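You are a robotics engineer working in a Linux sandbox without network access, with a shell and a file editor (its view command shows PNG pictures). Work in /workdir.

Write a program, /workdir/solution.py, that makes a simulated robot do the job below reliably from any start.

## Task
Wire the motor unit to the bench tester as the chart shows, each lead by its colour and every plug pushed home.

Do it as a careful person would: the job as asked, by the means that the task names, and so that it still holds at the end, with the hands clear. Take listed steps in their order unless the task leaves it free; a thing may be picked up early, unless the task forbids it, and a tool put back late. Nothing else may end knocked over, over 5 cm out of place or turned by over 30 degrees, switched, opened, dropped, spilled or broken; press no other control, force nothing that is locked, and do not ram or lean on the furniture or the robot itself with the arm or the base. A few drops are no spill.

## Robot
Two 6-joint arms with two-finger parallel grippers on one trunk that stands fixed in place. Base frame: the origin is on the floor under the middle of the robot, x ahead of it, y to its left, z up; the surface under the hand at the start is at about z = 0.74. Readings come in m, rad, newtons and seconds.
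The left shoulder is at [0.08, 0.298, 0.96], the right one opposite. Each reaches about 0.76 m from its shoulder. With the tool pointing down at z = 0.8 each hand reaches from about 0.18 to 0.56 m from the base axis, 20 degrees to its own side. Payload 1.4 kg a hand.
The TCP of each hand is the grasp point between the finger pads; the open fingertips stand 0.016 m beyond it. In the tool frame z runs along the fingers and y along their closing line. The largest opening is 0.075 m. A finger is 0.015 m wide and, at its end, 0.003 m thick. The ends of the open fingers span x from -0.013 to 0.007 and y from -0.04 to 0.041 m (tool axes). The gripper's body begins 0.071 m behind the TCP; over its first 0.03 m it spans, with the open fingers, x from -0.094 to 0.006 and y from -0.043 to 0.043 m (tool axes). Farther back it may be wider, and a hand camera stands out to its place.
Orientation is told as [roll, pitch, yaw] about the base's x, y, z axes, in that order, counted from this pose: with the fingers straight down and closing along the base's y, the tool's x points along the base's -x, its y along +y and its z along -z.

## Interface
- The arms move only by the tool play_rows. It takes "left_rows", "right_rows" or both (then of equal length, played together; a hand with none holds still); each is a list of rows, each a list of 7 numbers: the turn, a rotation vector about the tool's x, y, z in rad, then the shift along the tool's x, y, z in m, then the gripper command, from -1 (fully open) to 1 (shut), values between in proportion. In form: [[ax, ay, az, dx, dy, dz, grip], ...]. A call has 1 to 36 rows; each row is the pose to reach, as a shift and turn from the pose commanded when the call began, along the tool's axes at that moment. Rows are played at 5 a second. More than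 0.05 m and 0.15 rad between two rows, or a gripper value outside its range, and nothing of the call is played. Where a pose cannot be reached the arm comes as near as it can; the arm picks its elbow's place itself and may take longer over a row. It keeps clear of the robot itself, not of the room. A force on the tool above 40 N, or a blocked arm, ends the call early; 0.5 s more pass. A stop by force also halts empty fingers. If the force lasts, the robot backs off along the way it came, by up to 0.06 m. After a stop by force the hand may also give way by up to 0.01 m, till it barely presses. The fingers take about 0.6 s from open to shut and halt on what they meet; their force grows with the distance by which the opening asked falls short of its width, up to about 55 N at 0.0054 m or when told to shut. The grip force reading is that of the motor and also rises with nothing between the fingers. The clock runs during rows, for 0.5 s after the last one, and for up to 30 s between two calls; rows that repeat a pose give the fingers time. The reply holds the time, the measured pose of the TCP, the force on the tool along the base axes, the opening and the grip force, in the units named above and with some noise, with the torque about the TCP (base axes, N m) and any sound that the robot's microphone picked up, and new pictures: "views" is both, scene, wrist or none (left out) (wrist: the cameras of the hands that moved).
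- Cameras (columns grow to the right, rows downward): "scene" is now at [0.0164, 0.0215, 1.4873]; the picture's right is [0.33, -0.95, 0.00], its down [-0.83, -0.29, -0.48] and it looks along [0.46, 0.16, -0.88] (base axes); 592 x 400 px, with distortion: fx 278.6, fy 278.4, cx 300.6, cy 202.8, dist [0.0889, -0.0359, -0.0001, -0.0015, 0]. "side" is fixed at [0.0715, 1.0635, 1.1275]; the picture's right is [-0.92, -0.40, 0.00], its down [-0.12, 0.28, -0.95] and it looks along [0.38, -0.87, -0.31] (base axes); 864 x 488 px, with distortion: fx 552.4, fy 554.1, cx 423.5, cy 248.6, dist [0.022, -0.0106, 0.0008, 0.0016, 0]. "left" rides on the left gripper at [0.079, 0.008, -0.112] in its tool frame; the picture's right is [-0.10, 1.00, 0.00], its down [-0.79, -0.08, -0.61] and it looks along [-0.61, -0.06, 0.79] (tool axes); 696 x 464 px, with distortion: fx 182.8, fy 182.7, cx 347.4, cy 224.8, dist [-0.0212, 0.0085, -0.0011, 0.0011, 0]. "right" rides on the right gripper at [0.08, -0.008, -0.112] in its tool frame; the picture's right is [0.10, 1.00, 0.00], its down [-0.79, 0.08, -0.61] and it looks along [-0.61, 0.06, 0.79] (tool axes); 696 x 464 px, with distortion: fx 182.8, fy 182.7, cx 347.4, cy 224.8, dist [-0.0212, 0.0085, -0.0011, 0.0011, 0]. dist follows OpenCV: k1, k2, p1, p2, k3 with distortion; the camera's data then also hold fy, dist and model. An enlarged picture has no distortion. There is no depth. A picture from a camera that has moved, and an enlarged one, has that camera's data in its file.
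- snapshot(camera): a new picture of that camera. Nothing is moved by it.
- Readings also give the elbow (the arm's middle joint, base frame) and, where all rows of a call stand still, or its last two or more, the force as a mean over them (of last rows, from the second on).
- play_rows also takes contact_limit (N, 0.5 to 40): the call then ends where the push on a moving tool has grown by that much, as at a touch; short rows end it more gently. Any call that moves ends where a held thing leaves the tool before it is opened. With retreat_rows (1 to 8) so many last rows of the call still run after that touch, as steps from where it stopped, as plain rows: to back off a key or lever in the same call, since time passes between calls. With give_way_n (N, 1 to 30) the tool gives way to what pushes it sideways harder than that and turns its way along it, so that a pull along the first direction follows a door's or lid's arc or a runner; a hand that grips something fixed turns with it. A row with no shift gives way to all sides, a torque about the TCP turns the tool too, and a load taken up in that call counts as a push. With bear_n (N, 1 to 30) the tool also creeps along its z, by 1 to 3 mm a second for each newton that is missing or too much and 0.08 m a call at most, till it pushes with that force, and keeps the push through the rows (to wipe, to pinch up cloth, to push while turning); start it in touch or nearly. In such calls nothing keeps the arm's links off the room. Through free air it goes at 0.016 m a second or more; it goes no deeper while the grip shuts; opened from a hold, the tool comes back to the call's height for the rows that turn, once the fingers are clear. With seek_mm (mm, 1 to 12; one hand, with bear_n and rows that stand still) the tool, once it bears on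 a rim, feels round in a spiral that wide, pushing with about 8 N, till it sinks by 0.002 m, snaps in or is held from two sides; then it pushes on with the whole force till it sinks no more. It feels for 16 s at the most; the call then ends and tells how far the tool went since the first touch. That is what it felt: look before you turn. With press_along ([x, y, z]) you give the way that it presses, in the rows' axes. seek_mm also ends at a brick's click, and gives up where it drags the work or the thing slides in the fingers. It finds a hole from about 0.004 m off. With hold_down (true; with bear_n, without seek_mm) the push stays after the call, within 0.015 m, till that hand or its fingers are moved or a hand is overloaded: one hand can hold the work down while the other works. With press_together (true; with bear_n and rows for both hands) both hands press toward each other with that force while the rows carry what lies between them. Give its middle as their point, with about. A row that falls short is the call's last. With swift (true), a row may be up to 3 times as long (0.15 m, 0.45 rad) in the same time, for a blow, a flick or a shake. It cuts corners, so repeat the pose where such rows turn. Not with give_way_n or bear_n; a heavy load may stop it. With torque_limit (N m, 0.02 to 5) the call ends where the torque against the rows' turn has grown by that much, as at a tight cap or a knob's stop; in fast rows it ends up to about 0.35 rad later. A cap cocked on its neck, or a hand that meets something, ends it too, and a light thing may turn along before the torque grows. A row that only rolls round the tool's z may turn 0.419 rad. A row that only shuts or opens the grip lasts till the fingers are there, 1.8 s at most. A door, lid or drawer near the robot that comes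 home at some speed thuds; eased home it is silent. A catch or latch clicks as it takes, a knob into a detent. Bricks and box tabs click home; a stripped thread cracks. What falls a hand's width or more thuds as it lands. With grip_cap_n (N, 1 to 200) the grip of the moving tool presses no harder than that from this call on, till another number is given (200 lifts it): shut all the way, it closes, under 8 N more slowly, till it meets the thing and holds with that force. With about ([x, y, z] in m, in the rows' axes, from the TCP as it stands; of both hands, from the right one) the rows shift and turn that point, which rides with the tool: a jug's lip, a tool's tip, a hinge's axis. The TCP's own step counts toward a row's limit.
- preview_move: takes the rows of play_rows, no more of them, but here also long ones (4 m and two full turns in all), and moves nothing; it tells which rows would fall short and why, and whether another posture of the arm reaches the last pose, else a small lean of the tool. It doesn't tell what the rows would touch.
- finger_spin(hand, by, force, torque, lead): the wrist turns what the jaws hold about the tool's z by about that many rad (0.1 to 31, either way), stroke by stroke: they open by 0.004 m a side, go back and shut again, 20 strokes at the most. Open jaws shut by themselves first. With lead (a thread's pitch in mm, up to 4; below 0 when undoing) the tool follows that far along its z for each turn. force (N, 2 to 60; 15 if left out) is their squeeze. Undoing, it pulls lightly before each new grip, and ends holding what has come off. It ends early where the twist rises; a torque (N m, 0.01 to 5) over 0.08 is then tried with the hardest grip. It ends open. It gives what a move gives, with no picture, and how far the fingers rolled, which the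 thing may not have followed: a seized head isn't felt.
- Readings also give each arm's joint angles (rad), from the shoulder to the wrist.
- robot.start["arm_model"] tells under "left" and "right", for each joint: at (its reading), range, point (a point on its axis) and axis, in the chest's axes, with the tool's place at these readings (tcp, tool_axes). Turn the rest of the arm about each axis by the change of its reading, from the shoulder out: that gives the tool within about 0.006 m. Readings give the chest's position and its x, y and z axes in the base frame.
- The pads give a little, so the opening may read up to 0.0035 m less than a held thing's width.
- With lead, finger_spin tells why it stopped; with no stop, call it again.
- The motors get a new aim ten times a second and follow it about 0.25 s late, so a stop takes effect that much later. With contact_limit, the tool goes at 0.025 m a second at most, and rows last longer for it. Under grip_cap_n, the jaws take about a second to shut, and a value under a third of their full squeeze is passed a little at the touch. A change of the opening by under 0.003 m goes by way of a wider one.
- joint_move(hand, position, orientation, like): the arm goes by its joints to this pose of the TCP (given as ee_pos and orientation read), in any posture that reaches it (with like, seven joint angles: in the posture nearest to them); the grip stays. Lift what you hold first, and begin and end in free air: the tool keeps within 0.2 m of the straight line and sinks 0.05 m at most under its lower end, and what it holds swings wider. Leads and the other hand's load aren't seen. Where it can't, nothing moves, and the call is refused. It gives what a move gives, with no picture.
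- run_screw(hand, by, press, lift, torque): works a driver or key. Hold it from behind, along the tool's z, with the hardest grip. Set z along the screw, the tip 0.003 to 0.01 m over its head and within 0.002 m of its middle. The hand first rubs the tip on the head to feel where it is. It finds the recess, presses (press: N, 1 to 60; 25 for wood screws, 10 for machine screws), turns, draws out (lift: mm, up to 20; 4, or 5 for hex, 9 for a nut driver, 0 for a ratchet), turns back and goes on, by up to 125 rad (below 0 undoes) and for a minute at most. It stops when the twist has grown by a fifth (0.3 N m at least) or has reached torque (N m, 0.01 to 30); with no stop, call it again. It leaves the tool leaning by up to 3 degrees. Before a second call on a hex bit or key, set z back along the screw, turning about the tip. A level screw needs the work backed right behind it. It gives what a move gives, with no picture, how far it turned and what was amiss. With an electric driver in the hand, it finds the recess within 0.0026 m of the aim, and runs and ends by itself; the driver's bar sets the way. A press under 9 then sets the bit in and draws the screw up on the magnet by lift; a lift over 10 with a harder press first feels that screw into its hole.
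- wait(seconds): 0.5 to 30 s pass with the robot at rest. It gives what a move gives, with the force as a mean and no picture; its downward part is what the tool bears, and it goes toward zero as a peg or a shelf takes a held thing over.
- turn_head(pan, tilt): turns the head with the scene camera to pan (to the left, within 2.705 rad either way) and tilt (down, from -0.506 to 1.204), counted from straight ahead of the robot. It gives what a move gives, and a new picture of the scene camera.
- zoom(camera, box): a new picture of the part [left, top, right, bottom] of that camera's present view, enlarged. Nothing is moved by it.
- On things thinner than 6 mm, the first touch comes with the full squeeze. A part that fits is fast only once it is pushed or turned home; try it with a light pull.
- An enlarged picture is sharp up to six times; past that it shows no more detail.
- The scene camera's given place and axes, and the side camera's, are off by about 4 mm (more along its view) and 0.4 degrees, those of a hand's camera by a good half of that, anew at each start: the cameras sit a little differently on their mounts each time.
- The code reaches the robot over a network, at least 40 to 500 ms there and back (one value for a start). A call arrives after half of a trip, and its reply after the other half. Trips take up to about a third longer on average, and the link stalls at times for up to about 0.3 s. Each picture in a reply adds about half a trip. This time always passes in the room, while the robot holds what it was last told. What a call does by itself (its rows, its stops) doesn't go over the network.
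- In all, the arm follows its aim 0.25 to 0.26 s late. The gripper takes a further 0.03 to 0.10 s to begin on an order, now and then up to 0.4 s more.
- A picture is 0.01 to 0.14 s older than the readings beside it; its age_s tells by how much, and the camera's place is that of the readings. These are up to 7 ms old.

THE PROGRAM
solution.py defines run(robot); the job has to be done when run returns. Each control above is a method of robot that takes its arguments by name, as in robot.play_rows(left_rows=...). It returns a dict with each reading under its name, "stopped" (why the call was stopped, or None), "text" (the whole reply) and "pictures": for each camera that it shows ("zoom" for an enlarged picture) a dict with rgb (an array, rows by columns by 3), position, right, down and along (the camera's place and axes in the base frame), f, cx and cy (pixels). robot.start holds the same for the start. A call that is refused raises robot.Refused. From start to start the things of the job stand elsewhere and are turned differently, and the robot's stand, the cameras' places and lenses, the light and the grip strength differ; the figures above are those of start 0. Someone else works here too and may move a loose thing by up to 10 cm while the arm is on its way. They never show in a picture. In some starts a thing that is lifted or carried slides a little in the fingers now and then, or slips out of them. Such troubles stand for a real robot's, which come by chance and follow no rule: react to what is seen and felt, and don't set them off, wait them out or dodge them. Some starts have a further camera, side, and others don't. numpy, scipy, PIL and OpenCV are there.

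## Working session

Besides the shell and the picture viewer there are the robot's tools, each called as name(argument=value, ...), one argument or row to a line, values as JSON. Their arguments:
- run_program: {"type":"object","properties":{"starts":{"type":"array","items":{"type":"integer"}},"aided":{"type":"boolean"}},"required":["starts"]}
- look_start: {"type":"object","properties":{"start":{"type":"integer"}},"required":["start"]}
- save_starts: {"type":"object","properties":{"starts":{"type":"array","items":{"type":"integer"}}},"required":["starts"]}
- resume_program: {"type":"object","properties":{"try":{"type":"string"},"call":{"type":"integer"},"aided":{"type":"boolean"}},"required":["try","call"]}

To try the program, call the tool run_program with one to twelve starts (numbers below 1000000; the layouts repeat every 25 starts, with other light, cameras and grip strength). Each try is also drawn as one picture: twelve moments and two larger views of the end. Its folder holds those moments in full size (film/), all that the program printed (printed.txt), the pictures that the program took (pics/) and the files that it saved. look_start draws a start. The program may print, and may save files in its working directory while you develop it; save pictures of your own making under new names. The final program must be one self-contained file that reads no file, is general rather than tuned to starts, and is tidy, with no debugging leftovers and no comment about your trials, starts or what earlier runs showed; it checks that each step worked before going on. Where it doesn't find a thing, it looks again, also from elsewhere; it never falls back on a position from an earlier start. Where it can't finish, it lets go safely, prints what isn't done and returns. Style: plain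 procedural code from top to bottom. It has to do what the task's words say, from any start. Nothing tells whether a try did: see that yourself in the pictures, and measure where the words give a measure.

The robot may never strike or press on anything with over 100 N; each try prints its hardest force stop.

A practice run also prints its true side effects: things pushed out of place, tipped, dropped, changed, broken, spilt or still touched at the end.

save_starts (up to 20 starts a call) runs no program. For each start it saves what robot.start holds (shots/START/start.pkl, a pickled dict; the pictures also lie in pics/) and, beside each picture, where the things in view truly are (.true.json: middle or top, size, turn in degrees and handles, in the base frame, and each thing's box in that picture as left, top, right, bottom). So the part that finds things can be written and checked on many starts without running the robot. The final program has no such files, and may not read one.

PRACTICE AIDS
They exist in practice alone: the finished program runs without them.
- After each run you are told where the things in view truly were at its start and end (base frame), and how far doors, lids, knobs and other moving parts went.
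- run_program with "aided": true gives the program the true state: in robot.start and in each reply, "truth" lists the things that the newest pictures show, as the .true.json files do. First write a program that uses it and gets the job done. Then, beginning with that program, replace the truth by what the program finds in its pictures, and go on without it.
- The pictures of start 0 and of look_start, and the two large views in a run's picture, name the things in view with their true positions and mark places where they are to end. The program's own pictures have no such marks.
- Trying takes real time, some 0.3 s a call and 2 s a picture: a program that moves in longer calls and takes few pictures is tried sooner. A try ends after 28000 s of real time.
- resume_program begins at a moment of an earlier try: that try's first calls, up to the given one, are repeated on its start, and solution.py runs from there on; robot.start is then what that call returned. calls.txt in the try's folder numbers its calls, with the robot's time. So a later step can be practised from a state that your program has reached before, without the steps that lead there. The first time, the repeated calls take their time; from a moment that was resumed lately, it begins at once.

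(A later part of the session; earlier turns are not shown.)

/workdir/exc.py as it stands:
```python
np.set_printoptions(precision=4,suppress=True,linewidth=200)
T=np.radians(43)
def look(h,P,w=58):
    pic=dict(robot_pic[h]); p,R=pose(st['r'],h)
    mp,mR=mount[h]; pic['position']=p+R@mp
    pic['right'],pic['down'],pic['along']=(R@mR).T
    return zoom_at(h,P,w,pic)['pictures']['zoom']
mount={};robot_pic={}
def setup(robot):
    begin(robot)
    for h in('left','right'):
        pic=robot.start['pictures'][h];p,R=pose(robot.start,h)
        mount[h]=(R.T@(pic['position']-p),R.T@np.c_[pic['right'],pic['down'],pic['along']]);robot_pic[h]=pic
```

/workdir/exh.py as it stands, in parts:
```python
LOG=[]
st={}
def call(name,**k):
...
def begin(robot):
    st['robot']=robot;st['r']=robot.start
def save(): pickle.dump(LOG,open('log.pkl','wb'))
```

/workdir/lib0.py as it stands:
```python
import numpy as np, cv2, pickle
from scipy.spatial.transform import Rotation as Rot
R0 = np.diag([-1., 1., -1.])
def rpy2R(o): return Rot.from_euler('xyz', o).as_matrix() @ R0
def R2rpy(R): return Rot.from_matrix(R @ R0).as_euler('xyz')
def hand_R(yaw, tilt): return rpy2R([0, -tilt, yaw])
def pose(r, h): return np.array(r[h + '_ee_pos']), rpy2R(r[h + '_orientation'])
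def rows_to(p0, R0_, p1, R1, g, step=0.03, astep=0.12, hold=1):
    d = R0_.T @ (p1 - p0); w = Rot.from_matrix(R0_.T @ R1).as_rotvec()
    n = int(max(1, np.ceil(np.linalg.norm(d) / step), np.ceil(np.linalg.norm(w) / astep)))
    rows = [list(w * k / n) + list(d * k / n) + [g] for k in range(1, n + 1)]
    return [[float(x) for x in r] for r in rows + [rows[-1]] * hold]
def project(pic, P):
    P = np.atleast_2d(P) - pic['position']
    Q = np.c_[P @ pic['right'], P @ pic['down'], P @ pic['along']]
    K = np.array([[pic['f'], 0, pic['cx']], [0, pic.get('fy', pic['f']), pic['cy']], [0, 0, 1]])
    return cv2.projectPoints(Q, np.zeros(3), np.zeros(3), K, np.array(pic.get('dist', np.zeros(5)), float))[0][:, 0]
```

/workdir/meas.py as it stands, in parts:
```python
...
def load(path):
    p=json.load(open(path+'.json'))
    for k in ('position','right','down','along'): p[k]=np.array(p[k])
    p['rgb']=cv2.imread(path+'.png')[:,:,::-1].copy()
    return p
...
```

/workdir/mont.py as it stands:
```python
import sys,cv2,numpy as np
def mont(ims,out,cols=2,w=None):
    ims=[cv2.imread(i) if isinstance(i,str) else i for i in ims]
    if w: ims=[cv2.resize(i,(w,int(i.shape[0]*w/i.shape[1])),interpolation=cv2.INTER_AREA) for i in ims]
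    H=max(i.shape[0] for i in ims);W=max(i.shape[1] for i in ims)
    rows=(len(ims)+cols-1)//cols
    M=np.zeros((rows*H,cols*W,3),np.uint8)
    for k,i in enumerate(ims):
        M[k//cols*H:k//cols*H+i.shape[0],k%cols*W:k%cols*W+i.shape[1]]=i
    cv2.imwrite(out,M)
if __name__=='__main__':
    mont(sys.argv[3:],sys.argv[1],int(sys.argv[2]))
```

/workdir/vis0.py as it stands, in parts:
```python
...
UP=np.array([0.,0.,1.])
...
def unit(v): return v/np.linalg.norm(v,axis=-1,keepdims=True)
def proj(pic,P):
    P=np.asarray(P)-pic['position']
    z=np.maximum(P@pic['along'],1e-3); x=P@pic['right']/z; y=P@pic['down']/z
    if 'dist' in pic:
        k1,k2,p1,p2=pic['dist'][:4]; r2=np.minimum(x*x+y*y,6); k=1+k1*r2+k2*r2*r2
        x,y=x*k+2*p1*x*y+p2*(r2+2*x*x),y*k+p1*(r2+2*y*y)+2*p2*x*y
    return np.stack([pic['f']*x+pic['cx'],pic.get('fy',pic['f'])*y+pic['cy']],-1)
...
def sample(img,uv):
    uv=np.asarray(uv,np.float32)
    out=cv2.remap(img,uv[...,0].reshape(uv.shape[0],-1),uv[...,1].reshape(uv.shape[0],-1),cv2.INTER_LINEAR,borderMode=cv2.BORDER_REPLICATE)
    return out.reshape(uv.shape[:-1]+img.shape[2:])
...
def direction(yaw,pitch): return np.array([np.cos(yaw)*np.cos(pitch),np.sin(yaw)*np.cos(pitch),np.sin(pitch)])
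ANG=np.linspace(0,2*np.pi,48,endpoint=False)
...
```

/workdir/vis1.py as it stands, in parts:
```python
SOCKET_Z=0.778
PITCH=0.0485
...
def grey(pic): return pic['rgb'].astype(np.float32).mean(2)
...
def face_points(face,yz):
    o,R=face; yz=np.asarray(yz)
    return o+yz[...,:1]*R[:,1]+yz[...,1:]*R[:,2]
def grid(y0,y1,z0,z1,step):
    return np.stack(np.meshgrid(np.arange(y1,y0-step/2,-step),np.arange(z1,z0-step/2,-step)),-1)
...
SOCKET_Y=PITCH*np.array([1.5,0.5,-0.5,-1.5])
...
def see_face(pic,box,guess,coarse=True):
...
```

```bash
cd /workdir && cat > ex9.py <<'EOF'
IDX=[0,1,3,4,5,6]
KJ=np.array([250,280,250,11,11,8.])
def chain_pose(m,q):
    R=np.eye(3);t=np.zeros(3);ax=[];pt=[]
    for i in IDX:
        a=unit(np.array(m['axis'][i]));p=np.array(m['point'][i])
        ax.append(R@a);pt.append(R@p+t)
        Ri=Rot.from_rotvec(a*(q[i]-m['at'][i])).as_matrix()
        t=t+R@(p-Ri@p);R=R@Ri
    return R@m['tcp']+t,R@np.array(m['tool_axes']).T,np.array(ax),np.array(pt)
def lean(h,F,at):
    m=st['model'][h];q=np.array(st['r'][h+'_joint angles'])
    p,R,ax,pt=chain_pose(m,q)
    q[IDX]+=np.cross(ax,p+R@at-pt)@F/KJ
    p2,R2,_,_=chain_pose(m,q)
    return p2-p,R2@R.T
aim={}
def travel(h,poses,g,step=0.01,hold=1,**k):
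    st['h']=h
    p0,R0_=aim[h];rows=[];a,A=p0,R0_
    for b,B in poses:
        w=Rot.from_matrix(B@A.T).as_rotvec()
        n=int(max(1,np.ceil(np.linalg.norm(b-a)/step),np.ceil(np.linalg.norm(w)/0.1)))
        for i in range(1,n+1):
            p=a+(b-a)*i/n;R=Rot.from_rotvec(w*i/n).as_matrix()@A
            rows.append([float(x) for x in np.r_[Rot.from_matrix(R0_.T@R).as_rotvec(),R0_.T@(p-p0),g]])
        a,A=b,B
    r=call('play_rows',**{h+'_rows':rows+[rows[-1]]*hold},**k)
    aim[h]=pose(r,h) if r['stopped'] else (a,A)
    return r
def tr(r,col='yellow'):
    return [(t['centre'],t['yaw'],t['tilt']) for t in r['truth'] if t['name']==col+' plug' and t['centre'][1]>0]
def run(robot):
    begin(robot)
    box,m,inh,ind=pickle.load(open('/workdir/runs/006_start0/state.pkl','rb'));mount.update(m)
    s0=pickle.load(open('/workdir/shots/0/start.pkl','rb'));robot_pic.update(s0['pictures']);st['model']=s0['arm_model']
    h='left';call('wait',seconds=0.5)
    p,Rr=aim[h]=pose(st['r'],h)
    print(robot.preview_move(left_rows=[[0,0,0,0,0,-0.05,1]])['text'])
    print(robot.preview_move(left_rows=[[0,0,0,0,0,-0.05,1],[0,0,2.8,0,0,-0.05,1]])['text'])
    print(robot.preview_move(left_rows=[[0,0,0,0.3,-0.4,-0.25,1]]))
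    inh=Rr.T@np.array([0.0063,-0.0028,-0.0078]);ind=Rr.T@direction(np.radians(-1),np.radians(1.5))
    def err():
        p,Rr=pose(st['r'],h)
        r=look(h,p+Rr@inh,87)
        f,n,info=see_face(r,box,box['face'])
        tip=p+Rr@(inh+0.023*ind)
        e=(tip-face_points(f,[SOCKET_Y[2],0]))@f[1]
        print('   TIP',np.round(e*1000,1),tr(LOG[-1][2]))
        return e,f
    for off in((0,0.001),(0.0015,0.001),(-0.0015,0.001),(0,0.0025),(0,-0.0005),(0,0.004),(0.0025,0.001),(0,-0.002)):
        print('=====',off)
        e,f=err()
        for i in range(5):
            goal=np.r_[-0.003 if i else -0.006,off]
            travel(h,[(aim[h][0]+f[1]@(goal-e)*(1 if i<2 else 0.8),aim[h][1])],1,step=0.003,hold=1)
            e,f=err()
            if i and np.linalg.norm((goal-e)[1:])<0.0005: break
        n=f[1][:,0];a,A=aim[h];start=a.copy()
        a=a+n*(0.004-e[0])
        travel(h,[(a,A)],1,step=0.0015,hold=1)
        e,f=err()
        a=a+n*0.006
        for F in(6,12):
            dp,dR=lean(h,F*n,inh)
            r=travel(h,[(a+dp,dR@A)],1,step=0.004,hold=1)
            e,f=err()
            if 'snap' in r['text']: break
        if 'snap' in r['text']:
            dp,dR=lean(h,-8*n,inh)
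            travel(h,[(a,A),(a-n*0.004+dp,dR@A)],1,step=0.005,hold=1)
        travel(h,[(start-n*0.012,A)],1,step=0.005,hold=1)
    err()
    save()
EOF
sed -i 's/^SOCKET_Z=0.778/SOCKET_Z=0.778/' vis1.py; cat lib0.py exh.py exc.py vis0.py vis1.py ex9.py > solution.py
```

```text
(no output)
```

resume_program(
  try="006_start0",
  call=20,
  aided=true,
)

```text
start 0: the program ran to its end; ended at 301 s after 142 calls; force stops 0; side effects: test yellow lead a is still touched; picture: runs/011_start0/film.png
truly, at the start (base frame, m): red lead middle [0.404, 0.22, 0.743]; red plug middle [0.433, 0.593, 0.747], turned -28.0 degrees; red plug middle [0.433, -0.153, 0.747], turned -152.0 degrees; blue lead middle [0.304, 0.255, 0.743]; blue plug middle [0.341, 0.627, 0.747], turned -29.0 degrees; blue plug middle [0.325, -0.119, 0.747], turned -152.0 degrees; yellow lead middle [0.45, 0.22, 0.743]; yellow plug middle [0.479, 0.593, 0.747], turned -28.0 degrees; yellow plug middle [0.479, -0.153, 0.747], turned -152.0 degrees; green lead middle [0.324, 0.19, 0.743]; green plug middle [0.372, 0.562, 0.747], turned -31.0 degrees; green plug middle [0.336, -0.184, 0.747], turned -155.0 degrees
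truly, at the end (base frame, m): red lead middle [0.403, 0.22, 0.743]; red plug middle [0.433, 0.593, 0.747], turned -28.0 degrees; red plug middle [0.433, -0.153, 0.747], turned -152.0 degrees; blue lead middle [0.304, 0.255, 0.743]; blue plug middle [0.341, 0.627, 0.747], turned -29.0 degrees; blue plug middle [0.325, -0.119, 0.747], turned -152.0 degrees; yellow lead middle [0.431, 0.176, 0.747]; yellow plug middle [0.478, 0.433, 0.778], turned -91.0 degrees; yellow plug middle [0.478, -0.158, 0.747], turned -139.0 degrees; green lead middle [0.324, 0.19, 0.743]; green plug middle [0.372, 0.562, 0.747], turned -31.0 degrees; green plug middle [0.336, -0.184, 0.747], turned -155.0 degrees; new impeller middle [0.48, 0.79, 0.752], turned -80.0 degrees; outlet guard middle [0.355, 0.82, 0.77], turned -90.0 degrees; wiring chart middle [0.77, 0.146, 0.891], turned -71.0 degrees
123 play_rows {} stop None | [0.4881, 0.4437, 0.7971] [0.0, -0.735, -0.005] [9.2, 1.5, -0.2] [-0.02, -0.13, 0.05] 0.0126 55.0
124 play_rows {} stop None | [0.4693, 0.4431, 0.797] [0.002, -0.738, 0.0] [2.1, 0.4, -2.4] [-0.04, 0.03, 0.0] 0.0126 54.9
     ['heard: pop']
===== (0, -0.002)
125 zoom {'camera': 'left', 'box': [257, 151, 431, 267]} 3.93 times; it has an f, cx and cy of its own
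   TIP [-16.    0.5  -2. ] [([0.476, 0.436, 0.779], -89.0, 89)]
126 play_rows {} stop None | [0.4809, 0.4437, 0.7996] [0.009, -0.752, -0.011] [-3.3, -0.6, 1.2] [0.02, -0.05, 0.0] 0.0126 55.0
127 zoom {'camera': 'left', 'box': [257, 151, 431, 267]} 3.93 times; it has an f, cx and cy of its own
   TIP [-4.2  3.4  1.9] [([0.487, 0.439, 0.782], -90.0, 90)]
128 play_rows {} stop None | [0.4803, 0.44, 0.7946] [0.002, -0.744, -0.007] [0.0, 0.8, 1.3] [-0.04, 0.04, -0.04] 0.0126 54.7
129 zoom {'camera': 'left', 'box': [257, 151, 431, 267]} 3.93 times; it has an f, cx and cy of its own
   TIP [-5.1 -0.5 -3.5] [([0.487, 0.436, 0.777], -90.0, 90)]
130 play_rows {} stop None | [0.4817, 0.4405, 0.7956] [0.003, -0.747, -0.009] [-2.6, -0.5, 0.7] [-0.04, -0.02, -0.03] 0.0126 55.2
131 zoom {'camera': 'left', 'box': [257, 151, 431, 267]} 3.93 times; it has an f, cx and cy of its own
   TIP [-3.6  0.1 -2.3] [([0.488, 0.436, 0.778], -90.0, 90)]
132 play_rows {} stop None | [0.487, 0.4397, 0.7969] [0.007, -0.74, -0.01] [-6.3, -0.8, 3.7] [0.02, -0.07, -0.04] 0.0126 55.5
133 zoom {'camera': 'left', 'box': [257, 151, 431, 267]} 3.93 times; it has an f, cx and cy of its own
   TIP [ 1.4 -0.1 -0.9] [([0.493, 0.436, 0.78], -90.0, 89)]
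134 play_rows {} stop None | [0.4903, 0.4382, 0.7968] [-0.014, -0.721, 0.007] [-25.1, -1.9, 16.7] [-0.03, -0.23, -0.08] 0.0126 55.1
135 zoom {'camera': 'left', 'box': [257, 151, 431, 267]} 3.93 times; it has an f, cx and cy of its own
   TIP [ 1.9 -0.3 -1.8] [([0.493, 0.436, 0.78], -88.0, 88)]
136 play_rows {} stop None | [0.4921, 0.4382, 0.7979] [-0.023, -0.724, 0.014] [-29.4, -1.0, 17.2] [-0.05, 0.03, 0.01] 0.0126 55.1
137 zoom {'camera': 'left', 'box': [257, 151, 431, 267]} 3.93 times; it has an f, cx and cy of its own
   TIP [ 2.   0.  -1.7] [([0.493, 0.436, 0.78], -89.0, 89)]
138 play_rows {} stop None | [0.4717, 0.4389, 0.7957] [0.002, -0.749, -0.005] [4.0, 2.3, -2.3] [-0.01, -0.08, -0.03] 0.0126 54.9
139 zoom {'camera': 'left', 'box': [257, 151, 431, 267]} 3.93 times; it has an f, cx and cy of its own
   TIP [-13.2  -3.2  -2.9] [([0.478, 0.433, 0.778], -91.0, 92)]
```

```bash
cd /workdir && grep -v "^[0-9]* zoom" runs/011_start0/printed.txt | sed -E 's/play_rows \{\} stop None \| \[[^]]*\] (\[[^]]*\]) (\[[^]]*\]).*/\1 F\2/; s/\[\(\[/ T[/; s/\)\]$//' | awk '/^ +TIP/{printf "%s\n",$0;next} /^[0-9]+ \[/{printf "\n%s",$0;next} {print}' | grep -v '^$' | cut -c1-330 | head -110
```

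```text
1 wait {'seconds': 0.5} stop None | [0.4666, 0.4383, 0.7873] [0.005, -0.75, -0.007] [-2.2, -0.6, 1.4] [-0.01, 0.0, 0.01] 0.0126 54.9
every row is in reach
left hand would fall short: row 2 (row 2: joint 6 at its end (1 is at the shoulder); short by 0.002 m and 1.03 rad; no clear posture reaches the last pose from here)
{'stopped': None, 'text': "left hand would fall short: row 1 (row 1: the arm would meet the robot's body; short by 0.351 m and 0.0 rad; no clear posture reaches the last pose from here)", 'left hand would fall short': "row 1 (row 1: the arm would meet the robot's body; short by 0.351 m and 0.0 rad; no clear posture reaches the l
===== (0, 0.001)
   TIP [-18.5  -2.6 -10.7]  T[0.473, 0.434, 0.77], -90.0, 90
3 [0.005, -0.75, -0.012] F[-0.9, -0.3, -1.9]   TIP [-7.  -0.5  0.6]  T[0.485, 0.436, 0.781], -90.0, 90
5 [0.009, -0.754, -0.014] F[-3.6, -0.7, 0.4]   TIP [-1.6 -0.3  3.7]  T[0.49, 0.436, 0.784], -90.0, 90
7 [0.005, -0.75, -0.012] F[-0.5, 0.7, 1.8]   TIP [-2.7 -0.5  2.5]  T[0.489, 0.435, 0.783], -90.0, 90
9 [0.005, -0.749, -0.01] F[-0.1, 0.6, 2.0]   TIP [-3.4 -1.   1.1]  T[0.488, 0.435, 0.782], -90.0, 90
11 [0.003, -0.745, -0.007] F[-1.0, -0.4, 1.4]   TIP [-4.  -1.2 -0.5]  T[0.488, 0.435, 0.78], -90.0, 90
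13 [-0.002, -0.747, -0.009] F[-6.1, -1.8, 4.9]   TIP [ 2.7 -0.1  1.5]  T[0.494, 0.436, 0.782], -90.0, 90
15 [-0.012, -0.756, -0.007] F[-10.1, -1.7, 6.2]     ['heard: snap']
   TIP [ 9.2 -0.4  1.5]  T[0.501, 0.436, 0.782], -90.0, 90
17 [0.007, -0.745, -0.005] F[6.6, -0.7, 2.1]
18 [-0.002, -0.738, -0.002] F[3.7, 1.0, -1.1]     ['heard: pop']
===== (0.0015, 0.001)
   TIP [-17.3  -0.8  -4.2]  T[0.474, 0.435, 0.777], -90.0, 89
20 [0.005, -0.754, -0.01] F[-4.0, -0.8, 1.3]   TIP [-4.   4.5  5.1]  T[0.488, 0.441, 0.786], -90.0, 90
22 [-0.004, -0.747, -0.007] F[0.5, 0.0, 2.3]   TIP [-4.5  0.8  0.6]  T[0.487, 0.437, 0.781], -90.0, 90
24 [-0.004, -0.747, -0.007] F[-0.8, 0.8, 1.2]   TIP [-4.5  0.7  0.5]  T[0.487, 0.437, 0.781], -90.0, 90
26 [0.0, -0.75, -0.009] F[-4.3, -2.3, 1.3]   TIP [-1.   2.   1.5]  T[0.49, 0.438, 0.782], -90.0, 90
28 [-0.004, -0.747, -0.007] F[2.0, 2.3, -0.5]   TIP [-3.2  0.7 -0.3]  T[0.488, 0.437, 0.78], -90.0, 90
30 [-0.007, -0.747, -0.004] F[-7.2, -2.2, 4.5]   TIP [2.5 0.1 1.4]  T[0.494, 0.436, 0.782], -90.0, 90
32 [-0.011, -0.747, -0.004] F[-13.5, -1.1, 6.3]   TIP [7.5 0.1 1.3]  T[0.499, 0.436, 0.782], -90.0, 90
34 [-0.012, -0.763, -0.005] F[-17.0, -0.2, 1.6]     ['heard: snap']
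   TIP [10.2 -0.3  1.5]  T[0.502, 0.436, 0.782], -90.0, 90
36 [0.01, -0.743, -0.007] F[11.8, 1.3, -1.6]
37 [-0.002, -0.733, -0.002] F[3.3, 1.1, -2.0]     ['heard: pop']
===== (-0.0015, 0.001)
   TIP [-15.3  -1.3  -4.4]  T[0.476, 0.435, 0.777], -90.0, 89
39 [0.005, -0.745, -0.014] F[-3.0, -0.7, 0.9]   TIP [-5.9  0.6  4.9]  T[0.486, 0.437, 0.786], -90.0, 90
41 [0.0, -0.742, -0.014] F[-2.9, -0.1, 1.8]   TIP [-4.  -1.4  2.6]  T[0.488, 0.434, 0.783], -90.0, 90
43 [0.0, -0.742, -0.014] F[-3.7, -1.5, 1.7]   TIP [-2.7 -1.5  1.4]  T[0.489, 0.435, 0.782], -90.0, 90
45 [0.002, -0.74, -0.012] F[-7.9, -0.1, 4.7]   TIP [2.9 0.1 1.2]  T[0.495, 0.436, 0.782], -90.0, 90
47 [-0.007, -0.742, 0.002] F[-14.0, -0.9, 5.5]   TIP [ 7.6 -0.1  1.2]  T[0.499, 0.436, 0.782], -89.0, 89
49 [0.0, -0.761, -0.011] F[-16.4, 0.8, 0.9]     ['heard: snap']
   TIP [10.3 -0.2  1.5]  T[0.502, 0.436, 0.782], -90.0, 90
51 [0.02, -0.742, -0.01] F[7.7, 1.7, -1.3]
52 [0.004, -0.735, -0.005] F[0.6, -0.5, -2.6]     ['heard: pop']
===== (0, 0.0025)
   TIP [-16.8  -2.7  -4.4]  T[0.475, 0.434, 0.777], -90.0, 89
54 [0.007, -0.751, -0.009] F[-2.6, -1.1, 1.0]   TIP [-3.7  2.4  7.4]  T[0.488, 0.438, 0.788], -90.0, 90
56 [-0.002, -0.744, -0.005] F[-2.0, 0.5, 0.9]   TIP [-4.  -1.1  2.1]  T[0.487, 0.435, 0.783], -90.0, 90
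58 [0.0, -0.745, -0.007] F[0.1, -0.4, 0.4]   TIP [-3.3 -0.8  3. ]  T[0.488, 0.435, 0.784], -90.0, 90
60 [0.0, -0.747, -0.005] F[1.5, 0.2, 1.1]   TIP [-2.4 -0.4  2.9]  T[0.489, 0.436, 0.784], -90.0, 90
62 [0.0, -0.745, -0.005] F[0.2, -0.3, 0.9]   TIP [-2.7 -0.5  2.5]  T[0.489, 0.436, 0.784], -90.0, 90
64 [-0.007, -0.743, -0.004] F[-5.8, -1.7, 2.0]   TIP [ 2.  -0.1  1.5]  T[0.494, 0.436, 0.782], -90.0, 90
66 [-0.016, -0.737, 0.002] F[-15.5, -2.3, 3.9]   TIP [ 6.  -0.2  1.4]  T[0.498, 0.436, 0.782], -89.0, 89
68 [-0.004, -0.756, -0.009] F[-16.5, -1.9, 2.3]     ['heard: snap']
   TIP [10.   0.1  1.3]  T[0.502, 0.436, 0.782], -90.0, 89
70 [0.011, -0.735, -0.007] F[5.3, -0.9, 1.1]
71 [-0.002, -0.74, -0.002] F[3.0, 1.1, -1.8]     ['heard: pop']
===== (0, -0.0005)
   TIP [-14.7  -1.6  -0.9]  T[0.477, 0.435, 0.78], -90.0, 89
73 [0.007, -0.756, -0.01] F[-3.8, -1.9, 1.1]   TIP [-5.1  2.7  3.5]  T[0.487, 0.439, 0.784], -90.0, 90
75 [-0.002, -0.747, -0.009] F[-3.6, 0.5, 1.3]   TIP [-5.2 -0.5 -2. ]  T[0.487, 0.436, 0.779], -90.0, 90
77 [0.0, -0.752, -0.011] F[-3.2, -0.4, 1.5]   TIP [-1.4  0.  -0.5]  T[0.49, 0.436, 0.78], -90.0, 90
79 [-0.002, -0.75, -0.009] F[-7.0, -0.9, 4.8]   TIP [ 2.7 -0.3  1.2]  T[0.495, 0.436, 0.782], -90.0, 90
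81 [-0.009, -0.749, -0.005] F[-14.7, -3.4, 5.3]   TIP [ 8.  -0.   1.5]  T[0.5, 0.436, 0.782], -90.0, 90
83 [-0.005, -0.759, -0.011] F[-18.8, -2.1, -0.2]     ['heard: snap']
   TIP [10.2 -0.2  1.1]  T[0.502, 0.436, 0.782], -90.0, 90
85 [0.014, -0.738, -0.007] F[8.2, 0.7, 0.0]
86 [-0.007, -0.736, 0.0] F[1.3, -0.5, -2.5]     ['heard: pop']
===== (0, 0.004)
   TIP [-14.9  -1.6  -3.3]  T[0.477, 0.435, 0.778], -90.0, 89
88 [0.0, -0.75, -0.01] F[-0.8, 0.5, -3.4]   TIP [-5.9  1.6  6.2]  T[0.486, 0.438, 0.787], -90.0, 90
90 [0.002, -0.754, -0.012] F[-3.9, -0.7, 1.0]   TIP [-1.1 -0.3  7. ]  T[0.491, 0.436, 0.787], -90.0, 90
92 [-0.002, -0.749, -0.009] F[-0.3, 1.6, 1.9]   TIP [-2.4 -0.4  4.7]  T[0.489, 0.435, 0.785], -90.0, 90
94 [-0.002, -0.747, -0.007] F[0.5, -0.7, 2.2]   TIP [-3.  -1.   3.7]  T[0.489, 0.435, 0.785], -90.0, 90
96 [-0.003, -0.745, -0.004] F[-1.0, -1.5, 2.1]   TIP [-3.6 -1.2  2.9]  T[0.488, 0.435, 0.784], -90.0, 90
98 [-0.009, -0.74, -0.005] F[-5.5, -1.9, 1.3]   TIP [1.4 0.2 1.7]  T[0.493, 0.436, 0.782], -90.0, 89
100 [-0.019, -0.738, 0.004] F[-8.7, 1.1, 4.1]   TIP [ 6.1 -0.   1.5]  T[0.497, 0.436, 0.782], -89.0, 89
102 [-0.011, -0.758, -0.003] F[-15.7, -2.4, -0.3]     ['heard: snap']
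   TIP [10.3 -0.5  1.6]  T[0.502, 0.436, 0.782], -90.0, 90
104 [0.012, -0.74, -0.01] F[11.9, 1.4, -1.4]
105 [-0.007, -0.735, 0.001] F[0.0, -0.5, -1.2]     ['heard: pop']
===== (0.0025, 0.001)
   TIP [-18.3  -0.8  -0.9]  T[0.474, 0.435, 0.78], -90.0, 89
107 [0.005, -0.754, -0.012] F[-3.2, -1.4, 1.5]   TIP [-1.9  4.5  6.1]  T[0.49, 0.44, 0.786], -90.0, 90
109 [0.0, -0.745, -0.008] F[0.3, 1.3, 2.1]   TIP [-4.1  2.4  0.4]  T[0.487, 0.438, 0.781], -90.0, 90
111 [-0.002, -0.743, -0.009] F[-0.7, 0.6, 1.6]   TIP [-4.4  2.  -0.9]  T[0.487, 0.438, 0.78], -90.0, 90
113 [0.002, -0.75, -0.01] F[-3.1, -1.2, 0.1]   TIP [-1.5  3.1  1.2]  T[0.49, 0.439, 0.782], -90.0, 90
115 [0.002, -0.748, -0.01] F[0.4, 1.8, 0.8]   TIP [-1.7  2.9  0.8]  T[0.49, 0.439, 0.781], -90.0, 90
117 [0.0, -0.745, -0.008] F[-6.2, -2.0, 1.9]   TIP [0.8 2.9 0.6]  T[0.492, 0.439, 0.781], -90.0, 90
119 [-0.014, -0.746, -0.005] F[-9.8, -0.6, 1.4]   TIP [4.7 0.1 1.3]  T[0.496, 0.436, 0.782], -90.0, 89
121 [-0.014, -0.767, -0.007] F[-12.8, -1.3, -2.2]     ['heard: snap']
   TIP [ 9.3 -0.2  1.5]  T[0.501, 0.436, 0.782], -90.0, 90
123 [0.0, -0.735, -0.005] F[9.2, 1.5, -0.2]
124 [0.002, -0.738, 0.0] F[2.1, 0.4, -2.4]     ['heard: pop']
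===== (0, -0.002)
   TIP [-16.    0.5  -2. ]  T[0.476, 0.436, 0.779], -89.0, 89
126 [0.009, -0.752, -0.011] F[-3.3, -0.6, 1.2]   TIP [-4.2  3.4  1.9]  T[0.487, 0.439, 0.782], -90.0, 90
128 [0.002, -0.744, -0.007] F[0.0, 0.8, 1.3]   TIP [-5.1 -0.5 -3.5]  T[0.487, 0.436, 0.777], -90.0, 90
130 [0.003, -0.747, -0.009] F[-2.6, -0.5, 0.7]   TIP [-3.6  0.1 -2.3]  T[0.488, 0.436, 0.778], -90.0, 90
132 [0.007, -0.74, -0.01] F[-6.3, -0.8, 3.7]   TIP [ 1.4 -0.1 -0.9]  T[0.493, 0.436, 0.78], -90.0, 89
134 [-0.014, -0.721, 0.007] F[-25.1, -1.9, 16.7]   TIP [ 1.9 -0.3 -1.8]  T[0.493, 0.436, 0.78], -88.0, 88
136 [-0.023, -0.724, 0.014] F[-29.4, -1.0, 17.2]   TIP [ 2.   0.  -1.7]  T[0.493, 0.436, 0.78], -89.0, 89
138 [0.002, -0.749, -0.005] F[4.0, 2.3, -2.3]   TIP [-13.2  -3.2  -2.9]  T[0.478, 0.433, 0.778], -91.0, 92
```

```bash
cd /workdir && cat > t9.py <<'EOF'
exec(open('lib0.py').read());exec(open('vis0.py').read());exec(open('vis1.py').read())
from mont import mont
np.set_printoptions(precision=4,suppress=True,linewidth=200)
box,m,inh,ind=pickle.load(open('runs/006_start0/state.pkl','rb'))
L=pickle.load(open('runs/006_start0/log.pkl','rb'))
ims=[]
for i in (17,18):
    pic=L[i][2]['pictures']['zoom']
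    f,n,info=see_face(pic,box,box['face'])
    g=grey(pic)
    for k in range(4):
        yz=grid(-.013,.013,-.013,.013,1e-4)+[SOCKET_Y[k],0]
        a=sample(pic['rgb'].astype(np.float32),proj(pic,face_points(f,yz)))
        a=np.clip(a*1.6,0,255).astype(np.uint8)[:,:,::-1].copy()
        for r in (25,30,95): cv2.circle(a,(130,130),r,(0,255,0),1)
        ims.append(a)
pic=L[1][2]['pictures']['zoom'];f=box['face']
for k in range(4):
        yz=grid(-.013,.013,-.013,.013,1e-4)+[SOCKET_Y[k],0]
        a=sample(pic['rgb'].astype(np.float32),proj(pic,face_points(f,yz)))
        a=np.clip(a*1.6,0,255).astype(np.uint8)[:,:,::-1].copy()
        for r in (25,30,95): cv2.circle(a,(130,130),r,(0,255,0),1)
        ims.append(a)
mont(ims,'tmp/m.png',4)
EOF
python3 t9.py
```

```text
(no output)
```

View /workdir/tmp/m.png

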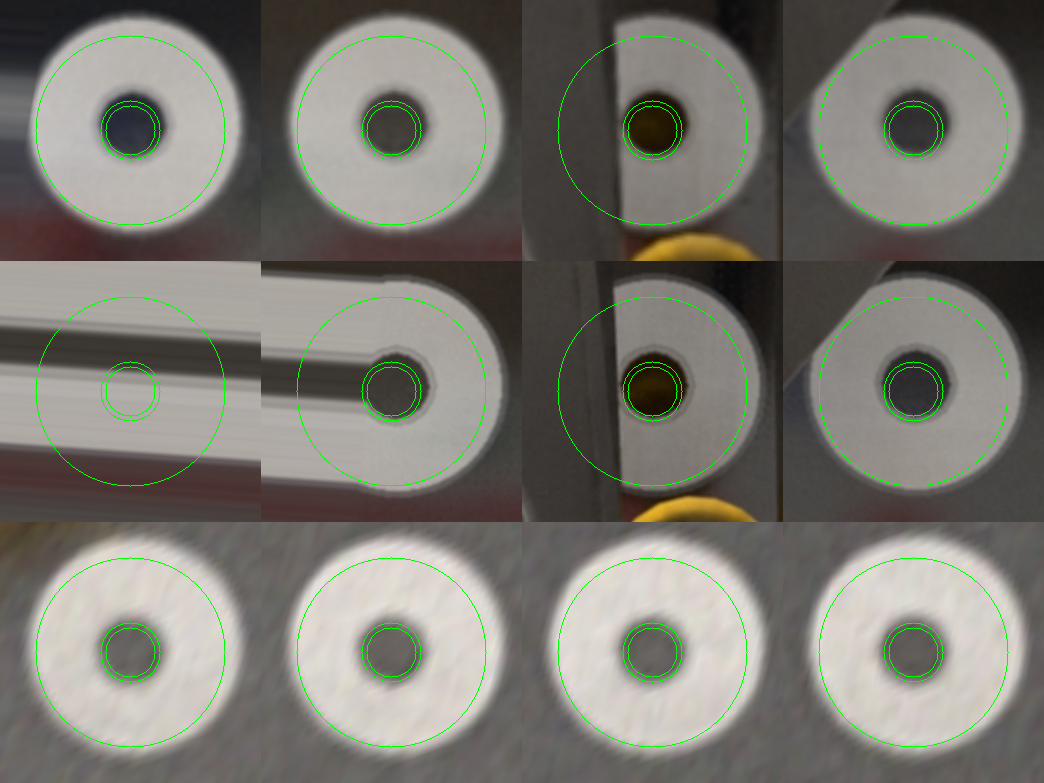

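```bash
cd /workdir && cat > t10.py <<'EOF'
exec(open('lib0.py').read());exec(open('vis0.py').read());exec(open('vis1.py').read())
from mont import mont
np.set_printoptions(precision=4,suppress=True,linewidth=200)
box,m,inh,ind=pickle.load(open('runs/006_start0/state.pkl','rb'))
L=pickle.load(open('runs/011_start0/log.pkl','rb'))
p,Rr=pose(L[0][2],'left')
inh=Rr.T@np.array([0.0063,-0.0028,-0.0078]);ind=Rr.T@direction(np.radians(-1),np.radians(1.5))
ims=[]
def circ(im,pic,c,d,r,col,k):
    a=unit(np.cross(UP,d)); b=np.cross(d,a)
    uv=proj(pic,c+r*(np.cos(ANG)[:,None]*a+np.sin(ANG)[:,None]*b))
    cv2.polylines(im,[np.round(((uv+.5)*k-.5)*16).astype(np.int32)],True,col,1,cv2.LINE_AA,4)
for i in (15,34,68):
    pic=L[i][2]['pictures']['zoom'];p,Rr=pose(L[i-1][2],'left')
    f,n,info=see_face(pic,box,box['face'])
    S=face_points(f,[SOCKET_Y[2]-0.0003,0.0006]);d=f[1][:,0]
    k=6
    for c,dd in((S-0.014*d,d),(p+Rr@inh,Rr@ind)):
        im=cv2.resize(np.clip(pic['rgb'][:,:,::-1]*1.8,0,255).astype(np.uint8),None,fx=k,fy=k,interpolation=cv2.INTER_CUBIC)
        for s,r in((0.0134,.0075),(-.0125,.0075),(-.014,.0042)): circ(im,pic,c+s*dd,dd,r,(255,0,255),k)
        u,v=(proj(pic,c)*k).astype(int)
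        ims.append(im[v-400:v+400,u-300:u+300])
    print((S-0.014*d-p),Rr@inh,d,Rr@ind,pic['position']-p)
mont(ims[:4],'tmp/m.png',4,450)
EOF
python3 t10.py
```

```text
[ 0.0062 -0.0031 -0.0089] [ 0.0063 -0.003  -0.0077] [ 0.9989 -0.0182  0.0429] [ 0.9991 -0.0287  0.0324] [-0.1349  0.0098  0.0271]
[ 0.0052 -0.003  -0.0089] [ 0.0064 -0.003  -0.0077] [ 0.9985 -0.0226  0.05  ] [ 0.9989 -0.0267  0.0394] [-0.135   0.0097  0.026 ]
[ 0.0053 -0.0034 -0.0089] [ 0.0063 -0.0029 -0.0077] [ 0.9985 -0.021   0.0514] [ 0.9992 -0.0254  0.0323] [-0.1347  0.0085  0.0273]
```

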